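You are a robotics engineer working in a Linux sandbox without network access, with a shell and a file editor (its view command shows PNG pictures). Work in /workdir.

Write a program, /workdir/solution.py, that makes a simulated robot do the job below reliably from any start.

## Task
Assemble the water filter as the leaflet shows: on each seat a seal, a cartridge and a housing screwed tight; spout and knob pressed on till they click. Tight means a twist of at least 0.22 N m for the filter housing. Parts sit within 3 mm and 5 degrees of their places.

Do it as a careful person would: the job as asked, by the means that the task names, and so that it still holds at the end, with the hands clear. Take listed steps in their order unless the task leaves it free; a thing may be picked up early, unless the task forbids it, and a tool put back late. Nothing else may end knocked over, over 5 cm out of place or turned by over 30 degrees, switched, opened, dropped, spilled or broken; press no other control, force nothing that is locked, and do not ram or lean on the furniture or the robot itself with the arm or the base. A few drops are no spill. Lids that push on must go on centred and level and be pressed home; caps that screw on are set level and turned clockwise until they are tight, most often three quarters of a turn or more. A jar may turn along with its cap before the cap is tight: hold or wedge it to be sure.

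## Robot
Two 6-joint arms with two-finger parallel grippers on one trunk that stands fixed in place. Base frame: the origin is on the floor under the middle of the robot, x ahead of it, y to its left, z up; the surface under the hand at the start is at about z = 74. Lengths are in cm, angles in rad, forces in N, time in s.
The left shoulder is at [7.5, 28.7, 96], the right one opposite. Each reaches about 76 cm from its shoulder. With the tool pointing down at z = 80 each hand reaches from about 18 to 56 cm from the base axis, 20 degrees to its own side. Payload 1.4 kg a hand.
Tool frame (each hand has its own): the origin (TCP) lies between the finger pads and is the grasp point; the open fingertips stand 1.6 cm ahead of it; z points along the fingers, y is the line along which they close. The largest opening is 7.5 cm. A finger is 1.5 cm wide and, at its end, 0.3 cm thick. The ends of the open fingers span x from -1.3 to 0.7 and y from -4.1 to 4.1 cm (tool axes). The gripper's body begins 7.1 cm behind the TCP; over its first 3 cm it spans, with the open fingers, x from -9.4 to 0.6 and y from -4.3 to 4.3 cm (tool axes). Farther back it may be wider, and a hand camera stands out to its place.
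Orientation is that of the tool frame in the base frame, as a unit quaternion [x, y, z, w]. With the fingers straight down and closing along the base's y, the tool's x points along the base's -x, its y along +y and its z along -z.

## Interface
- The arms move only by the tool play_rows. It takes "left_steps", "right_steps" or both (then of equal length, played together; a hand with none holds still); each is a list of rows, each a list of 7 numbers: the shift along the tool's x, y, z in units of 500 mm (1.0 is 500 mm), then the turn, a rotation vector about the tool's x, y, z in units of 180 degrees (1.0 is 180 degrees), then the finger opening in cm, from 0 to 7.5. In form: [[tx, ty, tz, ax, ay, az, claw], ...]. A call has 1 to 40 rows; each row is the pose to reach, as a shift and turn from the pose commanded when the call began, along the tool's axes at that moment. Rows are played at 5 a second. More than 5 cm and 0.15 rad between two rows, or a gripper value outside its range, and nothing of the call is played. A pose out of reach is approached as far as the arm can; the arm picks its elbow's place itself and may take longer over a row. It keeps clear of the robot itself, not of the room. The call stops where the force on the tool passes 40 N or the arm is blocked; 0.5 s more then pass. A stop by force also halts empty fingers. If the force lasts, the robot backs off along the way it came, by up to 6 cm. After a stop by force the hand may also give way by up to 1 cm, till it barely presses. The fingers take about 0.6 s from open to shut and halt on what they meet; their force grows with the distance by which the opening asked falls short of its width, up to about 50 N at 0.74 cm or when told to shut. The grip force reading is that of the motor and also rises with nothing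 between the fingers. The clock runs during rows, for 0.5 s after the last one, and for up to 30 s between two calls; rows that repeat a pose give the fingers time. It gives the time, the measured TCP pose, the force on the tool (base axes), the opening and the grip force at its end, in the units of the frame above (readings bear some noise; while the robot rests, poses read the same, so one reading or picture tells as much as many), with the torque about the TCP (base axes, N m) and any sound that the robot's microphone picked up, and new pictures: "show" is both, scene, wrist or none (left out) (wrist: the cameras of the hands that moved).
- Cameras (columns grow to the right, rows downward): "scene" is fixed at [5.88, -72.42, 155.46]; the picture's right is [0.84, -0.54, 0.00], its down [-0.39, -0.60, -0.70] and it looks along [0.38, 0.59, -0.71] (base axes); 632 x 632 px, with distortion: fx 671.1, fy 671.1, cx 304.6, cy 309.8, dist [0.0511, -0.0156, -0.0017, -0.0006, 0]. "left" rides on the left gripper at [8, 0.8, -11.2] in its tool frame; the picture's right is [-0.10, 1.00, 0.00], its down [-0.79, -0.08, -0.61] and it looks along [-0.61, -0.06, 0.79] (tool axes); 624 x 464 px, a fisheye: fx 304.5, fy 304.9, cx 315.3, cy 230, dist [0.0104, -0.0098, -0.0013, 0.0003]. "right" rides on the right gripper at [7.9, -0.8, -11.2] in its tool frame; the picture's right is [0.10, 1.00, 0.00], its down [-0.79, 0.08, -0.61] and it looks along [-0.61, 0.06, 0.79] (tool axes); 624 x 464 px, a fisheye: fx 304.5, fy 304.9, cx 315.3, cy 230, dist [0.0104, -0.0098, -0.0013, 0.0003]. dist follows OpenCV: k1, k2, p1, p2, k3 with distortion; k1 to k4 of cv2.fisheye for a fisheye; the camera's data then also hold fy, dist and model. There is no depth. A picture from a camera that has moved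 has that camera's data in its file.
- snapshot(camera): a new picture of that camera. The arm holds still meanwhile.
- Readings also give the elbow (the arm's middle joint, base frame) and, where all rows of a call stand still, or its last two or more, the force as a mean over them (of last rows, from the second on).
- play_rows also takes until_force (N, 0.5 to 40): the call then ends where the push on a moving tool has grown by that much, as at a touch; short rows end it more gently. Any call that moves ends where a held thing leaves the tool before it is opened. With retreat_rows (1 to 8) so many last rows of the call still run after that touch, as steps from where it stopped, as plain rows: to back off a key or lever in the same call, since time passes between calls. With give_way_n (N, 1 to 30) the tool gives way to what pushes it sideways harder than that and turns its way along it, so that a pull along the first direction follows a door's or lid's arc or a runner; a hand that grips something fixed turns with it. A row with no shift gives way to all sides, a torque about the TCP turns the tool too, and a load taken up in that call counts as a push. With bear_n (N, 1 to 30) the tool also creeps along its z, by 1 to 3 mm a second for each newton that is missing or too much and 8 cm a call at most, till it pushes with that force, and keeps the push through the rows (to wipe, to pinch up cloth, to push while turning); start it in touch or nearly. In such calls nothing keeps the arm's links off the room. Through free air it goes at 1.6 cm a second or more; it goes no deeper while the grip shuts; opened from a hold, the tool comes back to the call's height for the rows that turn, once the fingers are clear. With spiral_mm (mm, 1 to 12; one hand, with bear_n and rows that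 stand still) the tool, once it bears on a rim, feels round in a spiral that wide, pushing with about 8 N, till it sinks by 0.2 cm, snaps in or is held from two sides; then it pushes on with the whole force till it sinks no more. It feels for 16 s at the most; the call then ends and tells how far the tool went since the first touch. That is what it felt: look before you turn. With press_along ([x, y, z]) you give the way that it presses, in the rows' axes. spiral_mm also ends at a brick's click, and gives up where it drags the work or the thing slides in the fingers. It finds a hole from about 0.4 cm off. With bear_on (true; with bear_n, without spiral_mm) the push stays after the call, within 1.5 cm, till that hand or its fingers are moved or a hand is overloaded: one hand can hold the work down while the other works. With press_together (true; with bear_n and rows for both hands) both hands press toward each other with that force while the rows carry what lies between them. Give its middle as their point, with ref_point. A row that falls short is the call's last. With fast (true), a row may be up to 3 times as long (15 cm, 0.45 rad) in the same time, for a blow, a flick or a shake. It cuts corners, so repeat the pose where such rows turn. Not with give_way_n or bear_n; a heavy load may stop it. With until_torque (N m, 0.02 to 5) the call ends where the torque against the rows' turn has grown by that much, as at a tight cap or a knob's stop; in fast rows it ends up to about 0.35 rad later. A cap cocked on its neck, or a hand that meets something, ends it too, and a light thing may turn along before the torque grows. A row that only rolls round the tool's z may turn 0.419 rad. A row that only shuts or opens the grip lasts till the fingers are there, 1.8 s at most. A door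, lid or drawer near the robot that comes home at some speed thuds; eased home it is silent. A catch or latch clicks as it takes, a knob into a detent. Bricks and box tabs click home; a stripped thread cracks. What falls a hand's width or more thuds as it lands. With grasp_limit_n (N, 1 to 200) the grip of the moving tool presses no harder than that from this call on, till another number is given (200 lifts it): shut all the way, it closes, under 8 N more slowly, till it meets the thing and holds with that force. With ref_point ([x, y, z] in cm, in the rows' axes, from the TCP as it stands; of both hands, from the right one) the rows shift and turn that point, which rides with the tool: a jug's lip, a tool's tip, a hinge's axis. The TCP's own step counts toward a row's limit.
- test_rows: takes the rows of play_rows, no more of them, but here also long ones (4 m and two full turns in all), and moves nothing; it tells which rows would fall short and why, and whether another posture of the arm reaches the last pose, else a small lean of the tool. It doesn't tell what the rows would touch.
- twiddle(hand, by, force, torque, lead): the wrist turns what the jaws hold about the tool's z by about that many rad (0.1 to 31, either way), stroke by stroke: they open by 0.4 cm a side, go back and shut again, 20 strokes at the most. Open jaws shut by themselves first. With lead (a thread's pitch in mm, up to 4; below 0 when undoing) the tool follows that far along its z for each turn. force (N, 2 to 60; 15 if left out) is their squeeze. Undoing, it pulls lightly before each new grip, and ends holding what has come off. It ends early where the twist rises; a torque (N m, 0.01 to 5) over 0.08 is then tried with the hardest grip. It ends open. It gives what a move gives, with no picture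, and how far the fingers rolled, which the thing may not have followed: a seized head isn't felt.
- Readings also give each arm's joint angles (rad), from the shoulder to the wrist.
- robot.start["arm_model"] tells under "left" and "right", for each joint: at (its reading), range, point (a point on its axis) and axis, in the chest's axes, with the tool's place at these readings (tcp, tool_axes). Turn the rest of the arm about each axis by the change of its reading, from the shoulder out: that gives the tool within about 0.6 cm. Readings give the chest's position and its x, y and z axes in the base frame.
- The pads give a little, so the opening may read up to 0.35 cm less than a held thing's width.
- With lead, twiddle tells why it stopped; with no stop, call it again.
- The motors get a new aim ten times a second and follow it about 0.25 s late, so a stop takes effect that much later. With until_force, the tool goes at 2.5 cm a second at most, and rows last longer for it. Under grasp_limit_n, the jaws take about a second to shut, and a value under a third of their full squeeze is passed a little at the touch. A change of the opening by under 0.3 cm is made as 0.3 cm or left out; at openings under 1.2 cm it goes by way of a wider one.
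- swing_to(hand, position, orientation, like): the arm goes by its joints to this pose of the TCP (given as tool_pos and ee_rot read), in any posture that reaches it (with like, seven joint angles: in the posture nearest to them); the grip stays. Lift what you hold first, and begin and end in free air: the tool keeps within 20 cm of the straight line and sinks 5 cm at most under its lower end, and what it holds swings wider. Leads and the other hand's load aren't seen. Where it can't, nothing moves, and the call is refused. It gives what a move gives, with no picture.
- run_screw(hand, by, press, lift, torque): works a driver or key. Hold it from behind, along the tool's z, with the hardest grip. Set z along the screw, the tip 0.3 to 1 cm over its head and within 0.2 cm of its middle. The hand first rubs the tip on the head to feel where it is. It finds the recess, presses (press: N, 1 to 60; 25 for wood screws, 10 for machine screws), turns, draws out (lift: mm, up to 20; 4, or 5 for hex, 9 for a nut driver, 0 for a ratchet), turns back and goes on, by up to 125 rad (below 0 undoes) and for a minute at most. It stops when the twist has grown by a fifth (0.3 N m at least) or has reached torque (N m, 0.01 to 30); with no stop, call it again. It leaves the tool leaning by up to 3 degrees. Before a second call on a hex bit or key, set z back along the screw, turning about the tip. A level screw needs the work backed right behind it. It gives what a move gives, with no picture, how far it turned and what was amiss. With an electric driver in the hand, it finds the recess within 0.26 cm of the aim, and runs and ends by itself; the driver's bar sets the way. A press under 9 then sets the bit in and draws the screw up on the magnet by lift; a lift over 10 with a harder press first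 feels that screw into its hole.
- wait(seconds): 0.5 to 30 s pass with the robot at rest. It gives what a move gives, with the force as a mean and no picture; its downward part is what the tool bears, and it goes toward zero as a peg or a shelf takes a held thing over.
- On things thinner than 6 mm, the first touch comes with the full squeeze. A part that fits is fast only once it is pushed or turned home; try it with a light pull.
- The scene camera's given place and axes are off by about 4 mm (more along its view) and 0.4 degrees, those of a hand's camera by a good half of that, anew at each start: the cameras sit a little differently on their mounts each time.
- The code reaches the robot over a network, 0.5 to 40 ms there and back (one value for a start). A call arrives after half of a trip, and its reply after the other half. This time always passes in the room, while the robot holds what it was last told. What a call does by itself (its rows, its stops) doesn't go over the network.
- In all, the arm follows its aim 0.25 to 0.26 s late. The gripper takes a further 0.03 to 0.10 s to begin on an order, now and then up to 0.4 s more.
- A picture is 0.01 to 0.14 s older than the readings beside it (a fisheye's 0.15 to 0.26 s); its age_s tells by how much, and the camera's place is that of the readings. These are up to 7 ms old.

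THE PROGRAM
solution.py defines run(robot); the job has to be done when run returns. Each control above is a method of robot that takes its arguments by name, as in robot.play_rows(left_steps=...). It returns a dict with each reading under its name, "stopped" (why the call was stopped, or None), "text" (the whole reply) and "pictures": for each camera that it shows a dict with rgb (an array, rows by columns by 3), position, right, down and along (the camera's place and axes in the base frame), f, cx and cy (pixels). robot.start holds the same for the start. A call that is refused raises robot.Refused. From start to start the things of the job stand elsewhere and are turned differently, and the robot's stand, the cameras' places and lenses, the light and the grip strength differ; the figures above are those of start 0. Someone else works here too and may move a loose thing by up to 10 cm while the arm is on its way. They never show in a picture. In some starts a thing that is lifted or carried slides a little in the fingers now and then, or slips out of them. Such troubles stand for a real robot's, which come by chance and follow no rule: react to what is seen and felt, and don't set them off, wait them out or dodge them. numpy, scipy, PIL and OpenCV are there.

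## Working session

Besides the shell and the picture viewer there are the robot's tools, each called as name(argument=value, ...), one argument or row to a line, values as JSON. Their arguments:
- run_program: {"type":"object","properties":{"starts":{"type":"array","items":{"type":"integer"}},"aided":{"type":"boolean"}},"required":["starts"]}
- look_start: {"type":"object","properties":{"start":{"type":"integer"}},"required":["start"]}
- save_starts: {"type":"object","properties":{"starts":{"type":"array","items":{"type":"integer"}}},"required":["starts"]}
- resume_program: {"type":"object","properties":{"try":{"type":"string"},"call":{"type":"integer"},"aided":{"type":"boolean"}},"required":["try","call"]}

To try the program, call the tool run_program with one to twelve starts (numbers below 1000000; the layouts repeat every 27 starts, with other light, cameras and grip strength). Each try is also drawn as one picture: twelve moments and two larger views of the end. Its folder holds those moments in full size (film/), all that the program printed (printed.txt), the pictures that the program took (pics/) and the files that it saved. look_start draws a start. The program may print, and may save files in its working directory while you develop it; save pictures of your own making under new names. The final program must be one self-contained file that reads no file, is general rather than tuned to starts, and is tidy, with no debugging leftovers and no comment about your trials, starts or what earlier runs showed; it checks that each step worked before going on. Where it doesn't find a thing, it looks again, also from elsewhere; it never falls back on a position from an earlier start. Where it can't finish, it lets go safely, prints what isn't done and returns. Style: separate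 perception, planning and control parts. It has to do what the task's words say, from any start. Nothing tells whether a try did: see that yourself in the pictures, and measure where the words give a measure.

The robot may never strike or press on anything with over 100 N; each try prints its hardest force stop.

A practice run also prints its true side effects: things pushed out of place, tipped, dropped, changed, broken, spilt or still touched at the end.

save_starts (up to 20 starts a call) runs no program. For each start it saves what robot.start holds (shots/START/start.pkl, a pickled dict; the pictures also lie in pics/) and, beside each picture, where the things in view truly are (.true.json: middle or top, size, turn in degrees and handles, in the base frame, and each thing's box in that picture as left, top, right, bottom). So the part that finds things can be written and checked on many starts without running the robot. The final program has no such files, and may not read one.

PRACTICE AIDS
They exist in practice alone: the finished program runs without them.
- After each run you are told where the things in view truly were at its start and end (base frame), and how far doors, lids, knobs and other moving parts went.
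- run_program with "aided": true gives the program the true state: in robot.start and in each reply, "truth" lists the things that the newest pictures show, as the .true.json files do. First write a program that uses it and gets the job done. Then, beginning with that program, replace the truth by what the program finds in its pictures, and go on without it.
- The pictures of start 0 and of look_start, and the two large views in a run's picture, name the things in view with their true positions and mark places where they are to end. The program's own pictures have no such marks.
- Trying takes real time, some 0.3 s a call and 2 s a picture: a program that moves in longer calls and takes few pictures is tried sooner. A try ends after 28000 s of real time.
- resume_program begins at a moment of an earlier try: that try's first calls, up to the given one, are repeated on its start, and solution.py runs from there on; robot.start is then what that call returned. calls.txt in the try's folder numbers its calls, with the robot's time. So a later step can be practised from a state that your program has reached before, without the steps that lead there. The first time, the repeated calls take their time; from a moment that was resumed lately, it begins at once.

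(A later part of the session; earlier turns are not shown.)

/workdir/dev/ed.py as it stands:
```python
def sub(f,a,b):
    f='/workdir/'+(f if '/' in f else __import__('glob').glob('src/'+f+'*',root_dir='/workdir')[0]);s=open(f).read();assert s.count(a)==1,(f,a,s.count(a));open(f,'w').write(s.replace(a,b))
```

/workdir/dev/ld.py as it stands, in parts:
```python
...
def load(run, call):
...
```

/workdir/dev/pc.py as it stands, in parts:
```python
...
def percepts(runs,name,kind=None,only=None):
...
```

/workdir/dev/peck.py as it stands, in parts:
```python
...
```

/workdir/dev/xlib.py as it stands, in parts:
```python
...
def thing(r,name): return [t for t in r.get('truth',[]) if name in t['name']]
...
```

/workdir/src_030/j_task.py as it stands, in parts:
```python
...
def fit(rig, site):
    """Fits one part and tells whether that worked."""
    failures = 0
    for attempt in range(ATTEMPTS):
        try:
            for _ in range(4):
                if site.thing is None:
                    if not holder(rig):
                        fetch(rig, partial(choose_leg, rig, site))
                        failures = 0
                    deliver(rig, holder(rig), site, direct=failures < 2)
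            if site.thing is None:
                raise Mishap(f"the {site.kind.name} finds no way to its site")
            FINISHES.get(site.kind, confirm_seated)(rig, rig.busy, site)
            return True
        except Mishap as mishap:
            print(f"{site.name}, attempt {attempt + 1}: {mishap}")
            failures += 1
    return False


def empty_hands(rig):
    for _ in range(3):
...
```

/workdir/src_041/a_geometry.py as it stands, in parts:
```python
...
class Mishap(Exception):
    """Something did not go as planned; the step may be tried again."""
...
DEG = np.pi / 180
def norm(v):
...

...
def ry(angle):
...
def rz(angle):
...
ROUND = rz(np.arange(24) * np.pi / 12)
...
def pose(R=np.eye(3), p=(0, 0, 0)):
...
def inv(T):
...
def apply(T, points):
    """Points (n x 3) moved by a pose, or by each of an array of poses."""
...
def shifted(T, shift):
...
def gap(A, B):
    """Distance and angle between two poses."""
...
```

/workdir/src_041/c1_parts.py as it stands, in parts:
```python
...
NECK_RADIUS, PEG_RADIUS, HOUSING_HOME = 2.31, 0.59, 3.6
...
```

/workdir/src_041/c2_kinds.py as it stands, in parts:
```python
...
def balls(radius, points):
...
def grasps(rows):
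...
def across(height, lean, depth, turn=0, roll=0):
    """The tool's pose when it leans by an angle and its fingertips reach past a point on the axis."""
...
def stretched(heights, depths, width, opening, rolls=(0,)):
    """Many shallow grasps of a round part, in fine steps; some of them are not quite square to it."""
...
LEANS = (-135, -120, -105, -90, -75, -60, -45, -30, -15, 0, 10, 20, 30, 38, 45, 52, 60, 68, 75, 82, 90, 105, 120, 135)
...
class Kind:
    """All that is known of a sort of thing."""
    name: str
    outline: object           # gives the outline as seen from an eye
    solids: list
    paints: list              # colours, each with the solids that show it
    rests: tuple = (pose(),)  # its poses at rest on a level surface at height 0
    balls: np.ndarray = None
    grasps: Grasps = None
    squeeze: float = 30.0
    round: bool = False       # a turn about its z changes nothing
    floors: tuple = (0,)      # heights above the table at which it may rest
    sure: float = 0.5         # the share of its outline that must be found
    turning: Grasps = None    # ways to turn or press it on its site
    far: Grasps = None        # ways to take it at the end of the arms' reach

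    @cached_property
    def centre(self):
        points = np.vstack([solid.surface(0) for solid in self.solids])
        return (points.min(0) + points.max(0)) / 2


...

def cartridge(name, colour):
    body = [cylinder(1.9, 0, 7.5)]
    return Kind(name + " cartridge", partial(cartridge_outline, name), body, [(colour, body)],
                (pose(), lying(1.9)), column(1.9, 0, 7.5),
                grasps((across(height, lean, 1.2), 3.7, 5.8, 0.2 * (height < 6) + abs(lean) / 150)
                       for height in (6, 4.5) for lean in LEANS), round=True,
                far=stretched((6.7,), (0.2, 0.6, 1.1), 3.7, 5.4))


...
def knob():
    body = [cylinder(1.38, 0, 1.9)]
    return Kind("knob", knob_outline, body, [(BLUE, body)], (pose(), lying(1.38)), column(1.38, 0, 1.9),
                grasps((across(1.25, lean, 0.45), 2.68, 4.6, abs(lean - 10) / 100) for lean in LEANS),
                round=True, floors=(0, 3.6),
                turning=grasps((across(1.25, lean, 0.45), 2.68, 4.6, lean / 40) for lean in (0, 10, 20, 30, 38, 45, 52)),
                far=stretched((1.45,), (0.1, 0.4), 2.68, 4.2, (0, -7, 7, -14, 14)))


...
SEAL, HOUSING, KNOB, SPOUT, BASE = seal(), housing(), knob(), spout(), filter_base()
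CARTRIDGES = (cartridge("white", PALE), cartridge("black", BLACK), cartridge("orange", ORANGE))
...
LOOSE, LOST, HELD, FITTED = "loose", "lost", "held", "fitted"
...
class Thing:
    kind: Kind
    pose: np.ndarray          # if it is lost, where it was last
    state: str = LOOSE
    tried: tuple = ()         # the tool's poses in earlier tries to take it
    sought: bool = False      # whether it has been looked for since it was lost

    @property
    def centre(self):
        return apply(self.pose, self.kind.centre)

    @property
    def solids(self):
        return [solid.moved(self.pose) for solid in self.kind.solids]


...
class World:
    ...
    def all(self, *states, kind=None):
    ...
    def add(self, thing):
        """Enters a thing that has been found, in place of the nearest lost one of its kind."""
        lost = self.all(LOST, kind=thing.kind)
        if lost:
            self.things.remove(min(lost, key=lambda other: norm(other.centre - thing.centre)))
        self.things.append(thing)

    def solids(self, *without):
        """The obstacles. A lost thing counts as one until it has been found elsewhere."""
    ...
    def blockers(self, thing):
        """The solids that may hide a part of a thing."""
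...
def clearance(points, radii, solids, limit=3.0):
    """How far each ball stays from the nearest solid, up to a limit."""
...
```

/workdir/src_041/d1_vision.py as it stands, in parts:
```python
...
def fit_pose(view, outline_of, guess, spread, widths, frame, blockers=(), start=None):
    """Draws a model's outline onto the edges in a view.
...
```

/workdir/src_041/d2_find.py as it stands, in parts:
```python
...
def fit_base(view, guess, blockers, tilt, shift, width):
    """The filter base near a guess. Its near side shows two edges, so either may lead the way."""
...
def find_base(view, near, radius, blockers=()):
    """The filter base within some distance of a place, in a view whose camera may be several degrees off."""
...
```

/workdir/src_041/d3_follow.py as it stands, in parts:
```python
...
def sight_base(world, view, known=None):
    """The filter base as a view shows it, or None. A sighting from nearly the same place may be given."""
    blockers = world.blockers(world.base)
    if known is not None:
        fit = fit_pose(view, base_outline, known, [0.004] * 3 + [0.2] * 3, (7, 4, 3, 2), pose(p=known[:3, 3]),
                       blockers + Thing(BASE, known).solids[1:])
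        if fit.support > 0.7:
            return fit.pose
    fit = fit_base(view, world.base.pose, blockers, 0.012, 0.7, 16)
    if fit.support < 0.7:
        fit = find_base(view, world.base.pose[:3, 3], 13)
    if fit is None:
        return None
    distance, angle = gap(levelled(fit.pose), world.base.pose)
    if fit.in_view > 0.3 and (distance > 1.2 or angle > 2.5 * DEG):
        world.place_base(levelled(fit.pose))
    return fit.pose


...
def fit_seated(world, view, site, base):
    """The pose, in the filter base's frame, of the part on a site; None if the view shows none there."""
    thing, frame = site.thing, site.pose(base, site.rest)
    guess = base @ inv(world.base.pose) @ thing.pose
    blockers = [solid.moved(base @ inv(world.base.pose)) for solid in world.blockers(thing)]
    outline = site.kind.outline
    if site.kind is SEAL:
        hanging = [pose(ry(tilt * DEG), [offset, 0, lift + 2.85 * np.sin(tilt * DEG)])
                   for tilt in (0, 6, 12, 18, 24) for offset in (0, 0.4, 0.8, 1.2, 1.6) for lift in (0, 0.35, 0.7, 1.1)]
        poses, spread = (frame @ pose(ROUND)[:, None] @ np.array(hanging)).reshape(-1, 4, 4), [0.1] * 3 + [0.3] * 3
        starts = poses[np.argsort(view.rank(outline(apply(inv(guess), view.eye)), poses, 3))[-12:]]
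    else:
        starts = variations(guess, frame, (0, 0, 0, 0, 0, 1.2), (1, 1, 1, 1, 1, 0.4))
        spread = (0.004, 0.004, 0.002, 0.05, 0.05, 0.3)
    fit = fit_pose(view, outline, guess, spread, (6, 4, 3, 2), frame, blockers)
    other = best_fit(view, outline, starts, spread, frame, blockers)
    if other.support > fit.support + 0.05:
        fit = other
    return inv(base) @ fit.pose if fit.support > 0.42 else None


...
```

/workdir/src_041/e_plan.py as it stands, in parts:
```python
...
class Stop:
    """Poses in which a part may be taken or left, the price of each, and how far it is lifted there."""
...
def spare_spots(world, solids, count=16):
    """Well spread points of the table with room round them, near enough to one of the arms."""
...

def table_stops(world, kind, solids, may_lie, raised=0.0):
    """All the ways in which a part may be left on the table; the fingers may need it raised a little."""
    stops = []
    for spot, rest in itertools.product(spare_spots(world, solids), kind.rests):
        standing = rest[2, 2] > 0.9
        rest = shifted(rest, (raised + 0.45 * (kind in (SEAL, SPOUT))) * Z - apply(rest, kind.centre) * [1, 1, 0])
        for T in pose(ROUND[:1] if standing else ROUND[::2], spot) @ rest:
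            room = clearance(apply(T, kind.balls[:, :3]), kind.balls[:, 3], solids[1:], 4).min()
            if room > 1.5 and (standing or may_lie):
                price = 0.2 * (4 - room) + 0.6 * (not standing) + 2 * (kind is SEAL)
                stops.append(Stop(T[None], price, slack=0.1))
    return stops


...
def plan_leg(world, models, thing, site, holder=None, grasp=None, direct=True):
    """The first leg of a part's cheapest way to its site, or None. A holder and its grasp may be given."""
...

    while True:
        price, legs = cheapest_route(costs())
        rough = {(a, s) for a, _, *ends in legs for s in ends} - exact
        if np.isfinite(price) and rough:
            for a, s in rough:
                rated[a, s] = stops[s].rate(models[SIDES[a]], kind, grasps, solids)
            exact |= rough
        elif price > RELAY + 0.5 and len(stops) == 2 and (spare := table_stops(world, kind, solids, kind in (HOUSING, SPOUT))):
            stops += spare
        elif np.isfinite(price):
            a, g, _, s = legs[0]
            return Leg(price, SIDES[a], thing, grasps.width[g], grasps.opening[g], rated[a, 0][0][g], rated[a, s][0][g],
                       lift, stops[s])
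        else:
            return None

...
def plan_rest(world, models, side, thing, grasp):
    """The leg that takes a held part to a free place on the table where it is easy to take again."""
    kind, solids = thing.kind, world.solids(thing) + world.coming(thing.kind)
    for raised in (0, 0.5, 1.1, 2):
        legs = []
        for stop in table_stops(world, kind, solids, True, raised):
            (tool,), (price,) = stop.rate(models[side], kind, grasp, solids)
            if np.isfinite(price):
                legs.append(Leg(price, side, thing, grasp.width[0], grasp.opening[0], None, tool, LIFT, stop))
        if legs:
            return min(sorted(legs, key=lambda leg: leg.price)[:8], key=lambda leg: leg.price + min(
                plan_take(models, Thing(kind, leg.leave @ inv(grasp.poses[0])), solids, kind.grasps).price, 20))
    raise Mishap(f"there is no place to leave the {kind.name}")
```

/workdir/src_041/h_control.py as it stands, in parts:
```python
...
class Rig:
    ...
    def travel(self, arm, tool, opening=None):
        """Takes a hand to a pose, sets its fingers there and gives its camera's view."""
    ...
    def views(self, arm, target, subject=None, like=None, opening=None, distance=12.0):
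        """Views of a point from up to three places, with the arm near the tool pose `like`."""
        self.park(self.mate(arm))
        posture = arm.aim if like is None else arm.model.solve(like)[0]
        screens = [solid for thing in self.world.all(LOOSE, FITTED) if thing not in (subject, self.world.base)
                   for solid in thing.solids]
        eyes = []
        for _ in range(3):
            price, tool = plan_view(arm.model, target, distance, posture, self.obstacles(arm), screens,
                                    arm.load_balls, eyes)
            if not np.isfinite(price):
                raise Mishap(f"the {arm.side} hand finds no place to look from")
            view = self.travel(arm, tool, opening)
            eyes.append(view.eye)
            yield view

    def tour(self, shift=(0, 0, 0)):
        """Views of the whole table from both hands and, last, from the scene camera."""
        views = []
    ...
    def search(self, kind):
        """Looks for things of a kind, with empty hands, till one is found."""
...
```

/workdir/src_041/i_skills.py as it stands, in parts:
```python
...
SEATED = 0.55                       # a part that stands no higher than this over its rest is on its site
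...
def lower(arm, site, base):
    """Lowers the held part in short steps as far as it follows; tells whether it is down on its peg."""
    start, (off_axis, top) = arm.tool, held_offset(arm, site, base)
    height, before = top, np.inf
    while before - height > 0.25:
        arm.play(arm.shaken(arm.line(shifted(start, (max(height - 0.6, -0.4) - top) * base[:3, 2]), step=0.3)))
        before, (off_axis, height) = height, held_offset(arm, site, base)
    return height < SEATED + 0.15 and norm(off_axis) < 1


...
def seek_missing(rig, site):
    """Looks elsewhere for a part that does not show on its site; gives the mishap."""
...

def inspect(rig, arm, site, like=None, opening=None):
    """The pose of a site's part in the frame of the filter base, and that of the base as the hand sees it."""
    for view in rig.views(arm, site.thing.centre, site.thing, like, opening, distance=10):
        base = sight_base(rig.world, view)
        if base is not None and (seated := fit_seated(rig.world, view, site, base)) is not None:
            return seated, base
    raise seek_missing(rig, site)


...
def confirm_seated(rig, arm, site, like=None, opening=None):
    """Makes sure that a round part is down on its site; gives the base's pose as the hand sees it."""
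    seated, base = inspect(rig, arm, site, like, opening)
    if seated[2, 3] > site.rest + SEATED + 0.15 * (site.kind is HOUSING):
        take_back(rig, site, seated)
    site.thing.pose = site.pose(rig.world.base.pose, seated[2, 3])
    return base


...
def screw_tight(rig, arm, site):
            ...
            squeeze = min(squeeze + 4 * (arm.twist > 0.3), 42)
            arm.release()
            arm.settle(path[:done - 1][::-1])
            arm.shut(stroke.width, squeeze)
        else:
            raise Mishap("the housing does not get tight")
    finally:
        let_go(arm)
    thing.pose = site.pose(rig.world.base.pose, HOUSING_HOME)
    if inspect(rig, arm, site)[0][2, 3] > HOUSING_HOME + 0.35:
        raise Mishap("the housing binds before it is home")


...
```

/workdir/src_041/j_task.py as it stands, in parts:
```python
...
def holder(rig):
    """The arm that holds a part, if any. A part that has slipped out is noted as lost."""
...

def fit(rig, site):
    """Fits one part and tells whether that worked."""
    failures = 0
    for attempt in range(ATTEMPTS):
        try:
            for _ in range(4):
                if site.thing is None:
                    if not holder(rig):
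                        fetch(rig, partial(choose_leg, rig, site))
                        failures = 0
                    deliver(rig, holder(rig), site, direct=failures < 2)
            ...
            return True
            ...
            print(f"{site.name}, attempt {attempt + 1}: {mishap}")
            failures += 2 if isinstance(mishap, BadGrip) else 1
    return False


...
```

View /workdir/v/a.png

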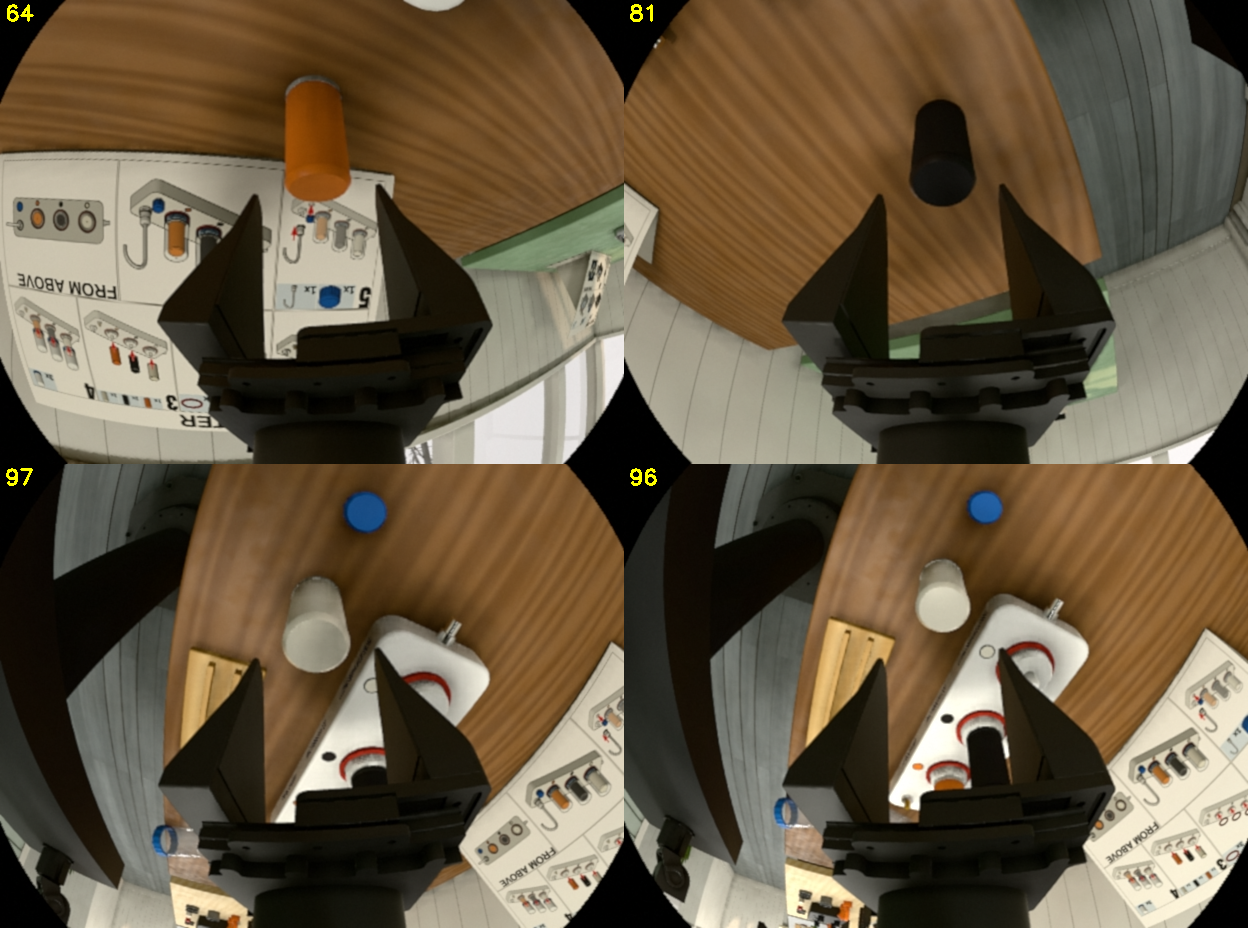

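```bash
cd /workdir; grep -E "slipped|left the tool|leaves the tool|thud" runs/*/out.txt | sed -E 's/ +/ /g' | cut -c1-170 | head -40; ls runs | wc -l; grep -n "^def find(" -A62 src/d2_find.py
```

```text
runs/027_start1/out.txt: 39 !! stopped in row 6 (left hand): the held thing left the tool; the commanded pose is now the 
runs/027_start1/out.txt: 39 MISHAP the left arm stopped: stopped in row 6 (left hand): the held thing left the tool; the commanded pose is now the measured one
runs/030_start32/out.txt:474 !! stopped in row 5 (right hand): the held thing left the tool; the commanded pose is now the thud 
runs/030_start32/out.txt:474 MISHAP the right arm stopped: stopped in row 5 (right hand): the held thing left the tool; the commanded pose is now the measured one
runs/034_start105/out.txt:331 !! stopped in row 4 (right hand): the held thing left the tool; the commanded pose is now the 
runs/034_start105/out.txt:331 MISHAP the right arm stopped: stopped in row 4 (right hand): the held thing left the tool; the commanded pose is now the measured one
runs/034_start108/out.txt:329 !! stopped in row 5 (right hand): the held thing left the tool; the commanded pose is now the thud 
runs/034_start108/out.txt:329 MISHAP the right arm stopped: stopped in row 5 (right hand): the held thing left the tool; the commanded pose is now the measured one
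runs/034_start110/out.txt:332 !! stopped in row 8 (right hand): the held thing left the tool; the commanded pose is now the 
runs/034_start110/out.txt:332 MISHAP the right arm stopped: stopped in row 8 (right hand): the held thing left the tool; the commanded pose is now the measured one
runs/036_start106/out.txt:248 !! stopped in row 7 (right hand): the held thing left the tool; the commanded pose is now the 
runs/036_start106/out.txt:248 MISHAP the right arm stopped: stopped in row 7 (right hand): the held thing left the tool; the commanded pose is now the measured one
runs/036_start108/out.txt: 88 !! stopped in row 7 (left hand): the held thing left the tool; the commanded pose is now the 
runs/036_start108/out.txt: 88 MISHAP the left arm stopped: stopped in row 7 (left hand): the held thing left the tool; the commanded pose is now the measured one
runs/041_start122/out.txt:124 !! stopped in row 6 (right hand): the held thing left the tool; the commanded pose is now the thud 
runs/041_start122/out.txt:124 MISHAP the right arm stopped: stopped in row 6 (right hand): the held thing left the tool; the commanded pose is now the measured one
111
121:def find(world, chart, kind):
122-    """The best supported thing of a kind that the views show besides the known things, if any."""
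123-    best, least = None, 0.8
124-    guesses = chart.candidates(kind, 8 if kind is SPOUT else 4)
125-    for score, guess in guesses + (rests_under_seals(world) if kind is SEAL_REST else []):
126-        thing = Thing(kind, guess)
127-        blockers = world.blockers(thing)
128-        sharpness = [share_in_view(view, thing, blockers) ** 2 * view.f / norm(thing.centre - view.eye)
129-                     for view in chart.views]
130-        fits = [fit_resting(chart.views[i], kind, guess, blockers) for i in np.argsort(sharpness)[::-1][:3]]
131-        fits = [fit for fit in fits if fit.in_view > 0.3]
132-        if fits:
133-            centres = np.array([apply(fit.pose, kind.centre) for fit in fits])
134-            scatter = norm(centres - np.median(centres, 0))
135-            merit = score + np.mean([fit.support for fit in fits]) - 0.15 * scatter.mean()
136-            fit = fits[np.argmax([fit.support for fit in fits] - 0.2 * scatter)]
137-            twin = any(alike(kind, fit.pose, other.pose) for other in world.all(LOOSE, FITTED, kind=kind))
138-            if merit > least and fit.support > kind.sure and not twin:
139-                best, least = Thing(kind, fit.pose), merit
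140-    return best
141-
142-
143-def chart_of(world, views):
144-    chart = Chart(views)
145-    for thing in world.all(LOOSE, FITTED):
146-        chart.explain(thing)
147-    chart.allowed = world.on_table & ~chart.off_table()
148-    return chart
149-
150-
151-def complete(world, chart):
152-    """Adds the things that the world lacks, as far as the chart shows them; tells whether there were any."""
153-    added = False
154-    for kind in INVENTORY:
155-        while world.lacks(kind) and (thing := find(world, chart, kind)):
156-            world.add(thing)
157-            chart.explain(thing)
158-            added = True
159-    return added
160-
161-
162-def map_table(world, chart):
163-    """Notes where the leaflet stands and how far the table reaches."""
164-    world.on_table, beyond = chart.allowed, chart.points[~chart.allowed]
165-    beyond = beyond[(beyond[:, 0] > world.base.pose[0, 3]) & (abs(beyond[:, 1]) < 45)]
166-    if len(beyond):
167-        foot = beyond[beyond[:, 0] < beyond[:, 0].min() + 7]
168-        leaflet = box((0, 12), (foot[:, 1].min() - 1, foot[:, 1].max() + 1), (0, 32))
169-        world.walls = FURNITURE + [leaflet.moved(pose(ry(15 * DEG), [foot[:, 0].min(), 0, TABLE]))]
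170-    foreign = cv2.morphologyEx(np.uint8(chart.share(FOREIGN, 0) > 0.55), cv2.MORPH_OPEN, chart.disc(3))
171-    world.table = chart.points[::4, ::4][cv2.dilate(foreign, chart.disc(13))[::4, ::4] == 0]
172-
173-
174-def levelled(base):
175-    return pose(rz(heading(base[:3, 0])), [base[0, 3], base[1, 3], BASE_LEVEL])
176-
177-
178-def fit_base(view, guess, blockers, tilt, shift, width):
179-    """The filter base near a guess. Its near side shows two edges, so either may lead the way."""
180-    frame, spread, fits = pose(p=guess[:3, 3]), [tilt] * 3 + [shift] * 3, []
181-    for outline, reach in itertools.product((base_body_outline, deck_outline), (width, width / 2)):
182-        rough = fit_pose(view, outline, guess, spread, (reach, 0.7 * reach, 5), frame, blockers).pose
183-        fits.append(fit_pose(view, base_outline, guess, spread, (6, 4, 3, 2), frame,
```

```bash
cd /workdir; for x in 027_start1:39 030_start32:474 034_start105:331 034_start108:329 034_start110:332 036_start106:248 036_start108:88 041_start122:124; do r=${x%:*}; n=${x#*:}; echo "$r $(awk -v n=$n '$1<=n && /=====/{l=$0} END{print l}' runs/$r/out.txt | cut -c1-60) :: $(awk -v n=$n '$1>n && / add /{print; exit}' runs/$r/out.txt | sed -E 's/ +/ /g' | cut -c1-120)"; done; sed -n 1,94p src/d2_find.py
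```

```text
027_start1  25 ===== seal on seat 1 t81 cpu12 ::  46 add seal [37.45 -7.25 75.92] | T [37.7 -7.5 75.8] tilt 0 yaw -82 
030_start32 420 ===== spout t1250 cpu36 :: 475 add spout [34.77 -28.71 74.76] | T [34.9 -28. 74.4] tilt 90 yaw -141 
034_start105 318 ===== spout t968 cpu26 :: 332 add spout [74.56 -23.43 75.05] | T [61.8 -3.4 75.] tilt 94 yaw 119 
034_start108 320 ===== spout t974 cpu29 :: 330 add spout [76.14 -29.32 75.05] | T [39.6 -39.3 75.] tilt 94 yaw -103 
034_start110 305 ===== spout t972 cpu33 :: 333 add spout [29.06 -28.11 74.8] | T [29.8 -28.7 75.] tilt 94 yaw -172 
036_start106 242 ===== housing on seat 1 t734 cpu25 :: 252 add housing [46.07 -37.02 76.8] | T [45.8 -37.1 76.8] tilt 90 yaw -7 
036_start108  81 ===== black cartridge t233 cpu15 ::  92 add black cartridge [52.31 36.32 77.74] | T [50.8 36.6 77.8] tilt 0 yaw 87 
041_start122 116 ===== housing on seat 2 t338 cpu22 :: 128 add housing [31.89 -32.04 76.83] 


# ======================================================================================
# Perception: finding and following the things
# ======================================================================================

WOOD_RGB = np.array([140.0, 100, 68])
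HANDS = {"left": 1, "right": -1}


class Chart:
    """The table from above: for each colour and height, the share of the views that show it there."""

    def __init__(self, views, centre=(55, 0), half=(45, 70), cell=0.5):
        self.views, self.cell = views, cell
        x, y = [c + np.arange(-h, h + cell / 2, cell) for c, h in zip(centre, half)]
        self.points = np.stack(np.meshgrid(x, y, [TABLE], indexing="ij"), -1)[:, :, 0]
        self.labels = [view.colours() for view in views]
        self.allowed = np.ones(self.points.shape[:2], bool)
        self.in_reach = norm(abs(self.points[..., :2]) - [7.5, 28.7]) < 78
        self.pixels = {}

    def share(self, colour, height):
        level = round(2 * height) / 2
        if level not in self.pixels:
            self.pixels[level] = [np.int16(np.clip(view.project(self.points + level * Z).round(), -1, 9999))
                                  for view in self.views]
        labels = np.array([cv2.remap(image, pixels, None, cv2.INTER_NEAREST)
                           for image, pixels in zip(self.labels, self.pixels[level])])
        return np.float32((labels & colour > 0).sum(0) / ((labels > 0).sum(0) + min(0.1 * len(labels), 0.5)))

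    def explain(self, thing):
        """Takes a known thing out of the views, so that it is neither found again nor in the way."""
        if thing.kind in (SEAL_REST, HOLDER):
            return
        hulls = [solid.surface(0.3) for solid in thing.solids]
        kept = {SEAL: 0, BASE: RED | BLUE}.get(thing.kind, RED)       # a seal or the knob may lie on it
        for view, labels in zip(self.views, self.labels):
            labels[view.silhouette(hulls) & (labels & kept == 0)] = 0

    def disc(self, diameter):
        return cv2.getStructuringElement(cv2.MORPH_ELLIPSE, (int(diameter / self.cell) | 1,) * 2)

    def off_table(self):
        """The wide areas that are not table: floor, walls and the leaflet."""
        foreign = cv2.medianBlur(np.uint8(self.share(FOREIGN, 0) > 0.55), 5)
        return cv2.morphologyEx(foreign, cv2.MORPH_OPEN, np.ones((25, 25), np.uint8)) > 0

    def matcher(self, colour, solids):
        """For any turn, a map of how well a coloured piece's section fits there and stands out from its surround."""
        height = np.mean([solid.frame[2, 3] for solid in solids])
        radius = max(norm(solid.surface(0)[:, :2]).max() for solid in solids)
        belt = max(1.2, max(solid.half[:2].min() for solid in solids) * 0.7)
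        size = int((radius + belt + 1) / self.cell)
        steps = np.arange(-size, size + 1) * self.cell
        grid = np.stack(np.meshgrid(steps, steps, height + np.array([-0.4, 0, 0.4]), indexing="ij"), -1)
        distance = np.min([solid.distance(grid) for solid in solids], (0, 3))
        inside, around = [np.float32(m / m.sum()) for m in (distance < 0.12, (distance > 0.85) & (distance < 0.85 + belt))]
        share = self.share(colour, height)
        spill = share + 0.3 * (self.share(SEEN, height) == 0).astype(np.float32)
        share, spill = [cv2.GaussianBlur(m, (0, 0), (belt - 0.9) / 2 / self.cell) for m in (share, spill)]
        return lambda yaw: cv2.filter2D(share, -1, spun(inside, yaw)) - cv2.filter2D(spill, -1, spun(around, yaw))

    def candidates(self, kind, count):
        """The poses at rest that agree best with a kind's colours, and their scores."""
        found = []
        for rest, floor in itertools.product(kind.rests, kind.floors):
            bonus = 0.12 * (kind in (KNOB, *CARTRIDGES) and rest[2, 2] > 0.9 and not floor)
            rest = shifted(rest, floor * Z - apply(rest, kind.centre) * [1, 1, 0])
            matchers = [self.matcher(colour, [solid.moved(rest) for solid in solids]) for colour, solids in kind.paints]
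            for yaw in [0] if kind.round and rest[2, 2] > 0.9 else np.arange(0, 360, 10):
                score = self.allowed * self.in_reach * np.mean([matcher(yaw) for matcher in matchers], 0)
                for _ in range(2):
                    _, best, _, peak = cv2.minMaxLoc(score)
                    found.append((best + bonus * (best > 0.1), pose(rz(yaw * DEG), self.points[peak[::-1]]) @ rest))
                    cv2.circle(score, peak, int(3 / self.cell), 0, -1)
        chosen = []
        for score, T in sorted(found, key=lambda f: -f[0]):
            if len(chosen) < count and score > 0.12 and not any(alike(kind, T, other) for _, other in chosen):
                chosen.append((score, T))
        return [(score, T) for score, T in chosen if score > chosen[0][0] - 0.25]


def spun(pattern, degrees):
    middle = (len(pattern) - 1) / 2
    return cv2.warpAffine(pattern, cv2.getRotationMatrix2D((middle, middle), float(degrees), 1), pattern.shape)


def alike(kind, A, B):
    shift = apply(A, kind.centre) - apply(B, kind.centre)
    angle = angle_between(A[:3, 2], B[:3, 2]) if kind.round else gap(A, B)[1]
    return norm(shift[:2]) < (6 if kind is BASE else 2) and abs(shift[2]) < 0.7 and angle < 25 * DEG
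```

```bash
cd /workdir; cat > /tmp/e1.py <<'E'
exec(open('/workdir/dev/ed.py').read())
# 1. seated fits and second opinions
sub('d3', '''    if other.support > fit.support + 0.05:
        fit = other''', '''    if other.support > fit.support + (0.05 if site.kind is SEAL else 0.15):
        fit = other''')
sub('i_', '''def inspect(rig, arm, site, like=None, opening=None):
    """The pose of a site's part in the frame of the filter base, and that of the base as the hand sees it."""
    for view in rig.views(arm, site.thing.centre, site.thing, like, opening, distance=10):
        base = sight_base(rig.world, view)
        if base is not None and (seated := fit_seated(rig.world, view, site, base)) is not None:
            return seated, base
    raise seek_missing(rig, site)
''', '''def inspect(rig, arm, site, ceiling=np.inf, like=None, opening=None):
    """The pose of a site's part in the frame of the filter base, and that of the base as the hand sees it.

    If the part seems to stand higher than a ceiling, it is seen from more sides, and the middle height counts.
    """
    seen = []
    for view in rig.views(arm, site.thing.centre, site.thing, like, opening, distance=10):
        base = sight_base(rig.world, view)
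        if base is not None and (seated := fit_seated(rig.world, view, site, base)) is not None:
            seen.append((seated, base))
            if len(seen) == 1 and seated[2, 3] <= ceiling:
                break
    if not seen:
        raise seek_missing(rig, site)
    return sorted(seen, key=lambda each: each[0][2, 3])[(len(seen) - 1) // 2]
''')
sub('i_', '''    seated, base = inspect(rig, arm, site, like, opening)
    if seated[2, 3] > site.rest + SEATED + 0.15 * (site.kind is HOUSING):
''', '''    ceiling = site.rest + SEATED + 0.15 * (site.kind is HOUSING)
    seated, base = inspect(rig, arm, site, ceiling, like, opening)
    if seated[2, 3] > ceiling:
''')
sub('i_', '''    thing.pose = site.pose(rig.world.base.pose, HOUSING_HOME)
    if inspect(rig, arm, site)[0][2, 3] > HOUSING_HOME + 0.35:
''', '''    thing.pose, ceiling = site.pose(rig.world.base.pose, HOUSING_HOME), HOUSING_HOME + 0.35
    if inspect(rig, arm, site, ceiling)[0][2, 3] > ceiling:
''')
sub('h_', '''            if not np.isfinite(price):
                raise Mishap(f"the {arm.side} hand finds no place to look from")
            view = self.travel(arm, tool, opening)
            eyes.append(view.eye)
            yield view
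''', '''            if not np.isfinite(price):
                break
            view = self.travel(arm, tool, opening)
            eyes.append(view.eye)
            yield view
        if not eyes:
            raise Mishap(f"the {arm.side} hand finds no place to look from")
''')
# 2. base sightings
sub('d3', '''    blockers = world.blockers(world.base)
    if known is not None:
        fit = fit_pose(view, base_outline, known, [0.004] * 3 + [0.2] * 3, (7, 4, 3, 2), pose(p=known[:3, 3]),
                       blockers + Thing(BASE, known).solids[1:])
        if fit.support > 0.7:
            return fit.pose
    fit = fit_base(view, world.base.pose, blockers, 0.012, 0.7, 16)
    if fit.support < 0.7:
        fit = find_base(view, world.base.pose[:3, 3], 13)
    if fit is None:
''', '''    blockers, near = world.blockers(world.base), None
    if known is not None:
        near = fit_pose(view, base_outline, known, [0.004] * 3 + [0.2] * 3, (7, 4, 3, 2), pose(p=known[:3, 3]),
                        blockers + Thing(BASE, known).solids[1:])
        if near.support > 0.7:
            return near.pose
    fit = fit_base(view, world.base.pose, blockers, 0.012, 0.7, 16)
    if fit.support < 0.7:
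        fit = find_base(view, world.base.pose[:3, 3], 13)
    if near and near.support > 0.5 and (fit is None or fit.in_view < 0.3):      # a grazing view shows little
        return near.pose
    if fit is None:
''')
# 3. on the peg
sub('i_', '''    return height < SEATED + 0.15 and norm(off_axis) < 1''',
 '''    return height < min((site.entry - site.rest) / 2, 0.75) and norm(off_axis) < 1''')
E
python3 /tmp/e1.py; for r in 124 126 127; do grep -B2 "base has moved" runs/041_start$r/out.txt | grep sight_base | sed -E 's/ +/ /g' | cut -c1-150; done; echo; grep -hE "===== (knob|spout|.*cartridge)|let_go" runs/041_start12[1-9]/out.txt | awk '/=====/{k=$3" "$4; c=0; next} c++==0{print k, $0}' | sed -E 's/ +/ /g; s/ t[0-9]+//; s/let_go lag//' | grep -E "knob|spout" | sort | cut -c1-60
```

```text
141 sight_base NONE 0.17/0.75 0.05/0.84 0.11/0.83 
 36 sight_base NONE 0.09/0.73 0.11/0.82 0.10/0.73 
 40 sight_base NONE 0.09/0.71 0.13/0.82 0.11/0.72 
 54 sight_base NONE 0.14/0.79 0.14/0.88 0.11/0.75 
 58 sight_base NONE 0.10/0.73 0.06/0.81 0.11/0.72 
 72 sight_base NONE 0.32/0.71 0.20/0.89 0.18/0.74 
 76 sight_base NONE 0.15/0.54 0.20/0.81 0.15/0.52 
344 sight_base NONE 0.34/0.71 0.32/1.00 0.33/0.72 
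350 sight_base NONE 0.38/0.76 0.39/1.00 0.41/0.73 

knob 281  [0.17 -0.17 0.27]
knob 283  [0.11 -0.08 0.32]
knob 285  [-0.01 -0.06 0.46]
knob 292  [0.02 -0.16 0.36]
knob 302  [0.15 -0.02 0.34]
knob 308  [0.04 -0.15 0.39]
knob 321  [-0.01 -0.02 0.37]
knob 338  [0.07 0.1 0.48]
knob 406  [0.27 0.08 0.26]
spout 302  [0.33 0.11 0.29]
spout 305  [0.22 0.02 0.23]
spout 315  [0.08 0.02 0.29]
spout 330  [-0.05 -0.04 -0.06]
spout 330  [0.04 0.06 0.34]
spout 349  [0.08 -0.05 0.48]
spout 368  [0.05 -0.11 0.51]
spout 431  [0.11 -0.05 0.58]
spout 567  [-0.05 -0.05 0.21]
```

```bash
cd /workdir; python3 dev/peck.py 041_start124 304 311; python3 dev/peck.py 041_start124 286 294; cat > /tmp/sb.py <<'E'
exec(open('/workdir/dev/pc.py').read())
import collections
for d in percepts('041_start1*','sight_base'):
    if not d.args or d.args[0] is None: continue
    known=d.args[0]
    if d.result is not None and gap(d.result,known)[0]<0.5: continue
    r=sight_base(d.world,d.view,known)
    f=lambda r:'NONE' if r is None else np.round((r-known)[:3,3],2)
    print(d.run,d.n,f(d.result),'->',f(r))
E
python3 /tmp/sb.py
```

```text
304 12 at [-0.13  0.01  6.62] move [ 0.69  1.74 -7.12] F [-0.49  0.91  0.4 ] PIC [  29.   43.  -12.  -28.   -9. -103.]
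305 10 at [0.3  0.05 5.11] move [ 0.23 -0.14 -1.31] F [-0.21 -0.4  -0.1 ] PIC 
306 9 at [ 0.07 -0.17  5.29] move [-0.19 -0.22  0.18] F [-0.01 -0.4  -0.3 ] PIC 
307 10 at [ 0.05 -0.28  4.58] move [ 0.    0.02 -0.59] F [ 3.53 -5.85  0.95]  
308 11 at [ 0.07 -0.    4.27] move [ 0.    0.02 -0.7 ] F [ 0.59 -0.91  0.39]  
309 10 at [-0.   -0.02  4.24] move [-0.    0.01 -0.31] F [ 1.57 -3.33  1.57]  
310 2 at [0.03 0.02 4.27] move [0. 0. 0.] F [0.31 0.09 0.9 ]  
311 6 at [-0.4  -0.5   7.77] move [-0.78 -0.26  4.4 ] F [ 0.49  0.4  -1.5 ]  
286 14 at [-0.05 -0.09  6.37] move [-1.26  6.26 -4.39] F [ 0.12  0.9  -0.09] PIC [-52.  55. -30. -39.  34.  60.]
287 9 at [-0.19 -0.06  5.14] move [-0.04 -0.03 -1.07] F [-1.11 -0.38 -0.1 ] PIC 
288 10 at [-0.09  0.14  4.89] move [ 0.03  0.02 -0.59] F [0.33 1.09 0.61]  
289 9 at [-0.05 -0.05  4.58] move [ 0.01  0.01 -0.25] F [1.41 0.27 0.1 ]  
290 10 at [-0.07 -0.05  4.07] move [ 0.02  0.01 -0.31] F [-0.51 -0.38 -0.7 ]  
291 10 at [ 0.02 -0.09  3.81] move [ 0.03  0.01 -0.5 ] F [1.21 0.17 0.6 ]  
292 9 at [-0.01 -0.03  3.82] move [ 0.    0.   -0.02] F [1.91 0.45 1.1 ]  
293 2 at [-0.03 -0.01  3.76] move [0. 0. 0.] F [0.82 0.78 0.2 ]  
294 5 at [ 0.37 -2.83  6.63] move [ 0.6  -2.71  3.5 ] F [-1.22 -0.77 -0.  ]  
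041_start121 179 NONE -> NONE
041_start124 141 NONE -> [-0.03  0.09 -0.07]
041_start124 183 NONE -> NONE
041_start125 333 [ 0.19 -0.05 -0.62] -> [ 0.19 -0.05 -0.62]
041_start126 36 NONE -> [ 0.15  0.05 -0.07]
041_start126 40 NONE -> [ 0.16 -0.02 -0.06]
041_start126 54 NONE -> [ 0.08  0.12 -0.03]
041_start126 58 NONE -> [ 0.1  -0.   -0.04]
041_start126 72 NONE -> [0.11 0.09 0.03]
041_start126 76 NONE -> [ 0.05  0.11 -0.08]
041_start127 160 NONE -> NONE
041_start127 344 NONE -> [-0.31  0.17 -0.06]
041_start127 350 NONE -> [-0.38  0.08  0.03]
041_start128 233 NONE -> NONE
041_start128 235 [-0.22 -0.45  0.03] -> [ 0.08 -0.19 -0.04]
041_start129 199 NONE -> NONE
041_start131 198 NONE -> [-0.06  0.04 -0.05]
041_start132 190 NONE -> NONE
```

```bash
cd /workdir; cat > /tmp/hs.py <<'E'
import glob,re,subprocess,os,collections
H=collections.defaultdict(list)
for run in sorted(glob.glob('/workdir/runs/04[01]_*')+glob.glob('/workdir/runs/036_*')):
    if not os.path.exists(run+'/out.txt'): continue
    L=open(run+'/out.txt').read().splitlines();k=None;a=None
    for l in L:
        m=re.search(r'===== (\w+)( cartridge)?',l)
        if m: k='cart' if m.group(2) else m.group(1)
        if 'put_on' in l: a=int(l.split()[0])
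        if 'let_go' in l and a and k in('knob',):
            b=int(l.split()[0]);o=subprocess.run(['python3','dev/peck.py',os.path.basename(run),str(a+1),str(b)],capture_output=True,text=True).stdout.strip().splitlines()
            if o: H[k].append((os.path.basename(run),[float(re.search(r'at \[([^\]]*)\]',x).group(1).split()[2]) for x in o if 'at [' in x][-6:]))
        if 'let_go' in l: a=None
for k,v in H.items():
    for x in v: print(k,*x)
E
python3 /tmp/hs.py
```

```text
knob 036_start105 [6.53, 5.14, 4.61, 4.16, 3.72, 3.71]
knob 036_start106 [5.0, 5.68, 5.64, 5.03, 4.14, 3.91]
knob 036_start108 [6.37, 5.39, 4.78, 3.95, 3.79]
knob 036_start112 [6.55, 5.17, 4.71, 4.2, 3.76, 3.75]
knob 036_start113 [4.92, 4.99, 6.2, 11.76, 3.44, -0.58]
knob 036_start113 [6.44, 5.16, 4.67, 4.2, 3.77, 3.76]
knob 036_start114 [6.38, 5.4, 4.74, 4.16, 3.82, 3.79]
knob 036_start116 [5.02, 5.56, 5.06, 4.22, 3.95, 3.97]
knob 036_start117 [6.44, 5.16, 4.69, 4.19, 3.73, 3.73]
knob 036_start118 [4.93, 5.08, 6.27, 11.8, 3.1, -0.41]
knob 036_start119 [6.17, 5.64, 5.49, 4.95, 4.05, 3.89]
knob 036_start120 [6.36, 5.36, 4.65, 3.99, 3.79]
knob 041_start121 [6.68, 5.28, 4.71, 4.15, 3.86, 3.85]
knob 041_start122 [5.65, 4.9, 4.82, 4.16, 3.79, 3.79]
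knob 041_start123 [5.26, 4.72, 4.65, 4.02, 3.67, 3.78]
knob 041_start124 [5.14, 4.89, 4.58, 4.07, 3.81, 3.82]
knob 041_start124 [6.62, 5.11, 5.29, 4.58, 4.27, 4.24]
knob 041_start124 [3.52, 5.51, 6.43, 13.36, 3.59, -0.71]
knob 041_start124 [4.82, 5.51, 7.01, 13.17, 3.42, -0.78]
knob 041_start124 [4.86, 5.49, 6.39, 13.26, 3.37, -0.73]
knob 041_start124 [4.88, 5.42, 6.43, 13.2, 3.31, -0.71]
knob 041_start124 [4.88, 5.52, 6.77, 12.97, 3.32, -0.78]
knob 041_start125 [7.05, 5.3, 5.18, 4.79, 4.25, 4.14]
knob 041_start126 [6.28, 5.33, 4.77, 4.29, 3.75, 3.71]
knob 041_start127 [6.2, 5.45, 4.91, 4.21, 3.73, 3.72]
knob 041_start128 [6.71, 5.3, 5.04, 5.04, 4.12, 3.99]
knob 041_start129 [6.35, 5.42, 5.46, 4.71, 4.1, 3.87]
knob 041_start130 [5.06, 5.43, 5.52, 4.68, 4.0, 3.81]
knob 041_start131 [5.61, 5.08, 4.82, 4.32, 3.81, 3.92]
knob 041_start132 [6.42, 5.23, 4.68, 4.05, 3.64, 3.67]
```

```bash
cd /workdir; cat > /tmp/e2.py <<'E'
exec(open('/workdir/dev/ed.py').read())
sub('c2', '''    far: Grasps = None        # ways to take it at the end of the arms' reach
''', '''    far: Grasps = None        # ways to take it at the end of the arms' reach
    upturned: np.ndarray = None     # its pose on its head, if it looks much the same that way
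''')
sub('c2', '''def cartridge(name, colour):''', '''def on_head(height):
    return pose(ry(np.pi), height * Z)


def cartridge(name, colour):''')
sub('c2', '''                far=stretched((6.7,), (0.2, 0.6, 1.1), 3.7, 5.4))''', '''                far=stretched((6.7,), (0.2, 0.6, 1.1), 3.7, 5.4), upturned=on_head(7.5))''')
sub('c2', '''                grasps((across(1.25, lean, 0.45), 2.68, 4.6, abs(lean - 10) / 100) for lean in LEANS),
                round=True, floors=(0, 3.6),
''', '''                grasps((across(1.25 if abs(lean) < 100 else 0.65, lean, 0.45), 2.68, 4.6, abs(lean - 10) / 100)
                       for lean in LEANS),
                round=True, floors=(0, 3.6), upturned=on_head(1.9),
''')
sub('c2', '''    sought: bool = False      # whether it has been looked for since it was lost
''', '''    sought: bool = False      # whether it has been looked for since it was lost
    strayed: bool = False     # whether it has been lost and found, so that it may lie the wrong way round
''')
sub('c2', '''            self.things.remove(min(lost, key=lambda other: norm(other.centre - thing.centre)))
''', '''            self.things.remove(min(lost, key=lambda other: norm(other.centre - thing.centre)))
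            thing.strayed = True
''')
sub('e_', '''def table_stops(world, kind, solids, may_lie, raised=0.0):
    """All the ways in which a part may be left on the table; the fingers may need it raised a little."""
    stops = []
    for spot, rest in itertools.product(spare_spots(world, solids), kind.rests):
        standing = rest[2, 2] > 0.9
        rest = shifted(rest, (raised + 0.45 * (kind in (SEAL, SPOUT))) * Z - apply(rest, kind.centre) * [1, 1, 0])
        for T in pose(ROUND[:1] if standing else ROUND[::2], spot) @ rest:
            room = clearance(apply(T, kind.balls[:, :3]), kind.balls[:, 3], solids[1:], 4).min()
            if room > 1.5 and (standing or may_lie):
                price = 0.2 * (4 - room) + 0.6 * (not standing) + 2 * (kind is SEAL)
                stops.append(Stop(T[None], price, slack=0.1))
    return stops
''', '''def table_stops(world, kind, solids, raised=0.0):
    """All the ways in which a part may be left on the table; the fingers may need it raised a little."""
    stops, (rests, awkward) = [], (kind.rests, 0.6) if kind.upturned is None else (kind.rests + (kind.upturned,), 5)
    for spot, rest in itertools.product(spare_spots(world, solids), rests):
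        rest = shifted(rest, (raised + 0.45 * (kind in (SEAL, SPOUT))) * Z - apply(rest, kind.centre) * [1, 1, 0])
        for T in pose(ROUND[:1] if abs(rest[2, 2]) > 0.9 else ROUND[::2], spot) @ rest:
            room = clearance(apply(T, kind.balls[:, :3]), kind.balls[:, 3], solids[1:], 4).min()
            if room > 1.5:
                price = 0.2 * (4 - room) + awkward * (rest[2, 2] < 0.9) + 2 * (kind is SEAL)
                stops.append(Stop(T[None], price, slack=0.1))
    return stops
''')
sub('e_', '''(spare := table_stops(world, kind, solids, kind in (HOUSING, SPOUT)))''', '''(spare := table_stops(world, kind, solids))''')
sub('e_', '''table_stops(world, kind, solids, True, raised)''', '''table_stops(world, kind, solids, raised)''')
sub('j_', '''def fit(rig, site):''', '''def doubt_ends(arm):
    """Takes a part that has strayed, and does not go on, to be the other way round than it seemed."""
    if arm and arm.load.strayed and arm.load.kind.upturned is not None:
        arm.grip = arm.grip @ arm.load.kind.upturned


def fit(rig, site):''')
sub('j_', '''            failures += 2 if isinstance(mishap, BadGrip) else 1
''', '''            failures += 1
            if isinstance(mishap, BadGrip):
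                failures += 1
                doubt_ends(holder(rig))
''')
E
python3 /tmp/e2.py; grep -n "def aligned" -A10 src/*.py; grep -n "ROUND =" src/*; cat > /tmp/t1.py <<'E'
exec(open('/workdir/dev/ld.py').read())
import time
rig,sites=load('041_start124',294)
w=rig.world
def chain(kind,site,T):
    th=w.all(LOOSE,FITTED,kind=kind)[0]; keep=th.pose,th.state,site.thing; th.state=LOOSE; th.pose=T; site.thing=None
    for i in range(5):
        t=time.time(); leg=plan_leg(w,rig.models,th,site)
        if not leg: break
        th.pose=leg.leave@inv(leg.take)@th.pose
        print('   ->up %.2f'%th.pose[2,2],'%.1fs'%(time.time()-t))
        if leg.stop.site: break
    th.pose,th.state,site.thing=keep
for p in ([32,-24,74],[40,25,74],[55,-30,74]):
    print('knob',p); chain(KNOB,sites[9],pose(p=p)@KNOB.upturned)
for yaw in (0,90,180,270):
    print('knob lying',yaw); chain(KNOB,sites[9],pose(rz(yaw*DEG),[36,-26,74])@KNOB.rests[1])
rig,sites=load('041_start124',int(sorted(f for f in os.listdir('/workdir/runs/041_start124') if f.startswith('s0'))[-1][1:4]))
w=rig.world
k=CARTRIDGES[0]
for p in ([32,-24,74],[45,35,74]):
    print('cart',p); chain(k,sites[3],pose(p=p)@k.upturned)
for yaw in (0,90,180,270):
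    print('cart lying',yaw); chain(k,sites[3],pose(rz(yaw*DEG),[36,-26,74])@k.rests[1])
E
python3 /tmp/t1.py 2>&1 | cut -c1-150
```

```text
src/f_paths.py:119:def aligned(tool, grip, goal):
src/f_paths.py-120-    """The pose near a tool's pose that puts the held part's axis and origin on those of a goal."""
src/f_paths.py-121-    held = tool @ grip
src/f_paths.py-122-    tool = turned(tool, turn_onto(held[:3, 2], goal[:3, 2]), held[:3, 3])
src/f_paths.py-123-    return shifted(tool, goal[:3, 3] - held[:3, 3])
src/f_paths.py-124-
src/f_paths.py-125-
src/f_paths.py-126-def hooking(tool, grip, neck_top, pull, height):
src/f_paths.py-127-    """The tool's pose with a seal's far side hanging over a neck, pulled toward the fingers by some way.
src/f_paths.py-128-
src/f_paths.py-129-    The fingertips stay at a height over the neck. The seal tilts no more than it must, or it would jam.
src/a_geometry.py:91:ROUND = rz(np.arange(24) * np.pi / 12)
knob [32, -24, 74]
294 plan_leg none 
knob [40, 25, 74]
294 plan_leg none 
knob [55, -30, 74]
294 plan_leg none 
knob lying 0
294 plan_leg right 3.5 [36.95 -26. 75.38] lean21 o4.6 -> site lean68 
   ->up 1.00 0.4s
knob lying 90
294 plan_leg right 0.8 [36. -25.05 75.38] lean37 o4.6 -> site lean52 
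   ->up 1.00 0.0s
knob lying 180
294 plan_leg left 2.8 [35.05 -26. 75.38] lean33 o4.6 -> site lean59 
   ->up 1.00 0.3s
knob lying 270
294 plan_leg right 0.8 [36. -26.95 75.38] lean37 o4.6 -> site lean52 
   ->up 1.00 0.0s
cart [32, -24, 74]
 95 plan_leg none 
cart [45, 35, 74]
 95 plan_leg left 15.0 [45. 35. 77.75] lean45 o5.8 -> [33.77 54.4 76.18] lean45 
   ->up -0.00 0.7s
 95 plan_leg left 0.8 [34. 54. 75.9] lean38 o5.8 -> site lean52 
   ->up 1.00 0.0s
cart lying 0
 95 plan_leg none 
cart lying 90
 95 plan_leg none 
cart lying 180
 95 plan_leg none 
cart lying 270
 95 plan_leg none 
```

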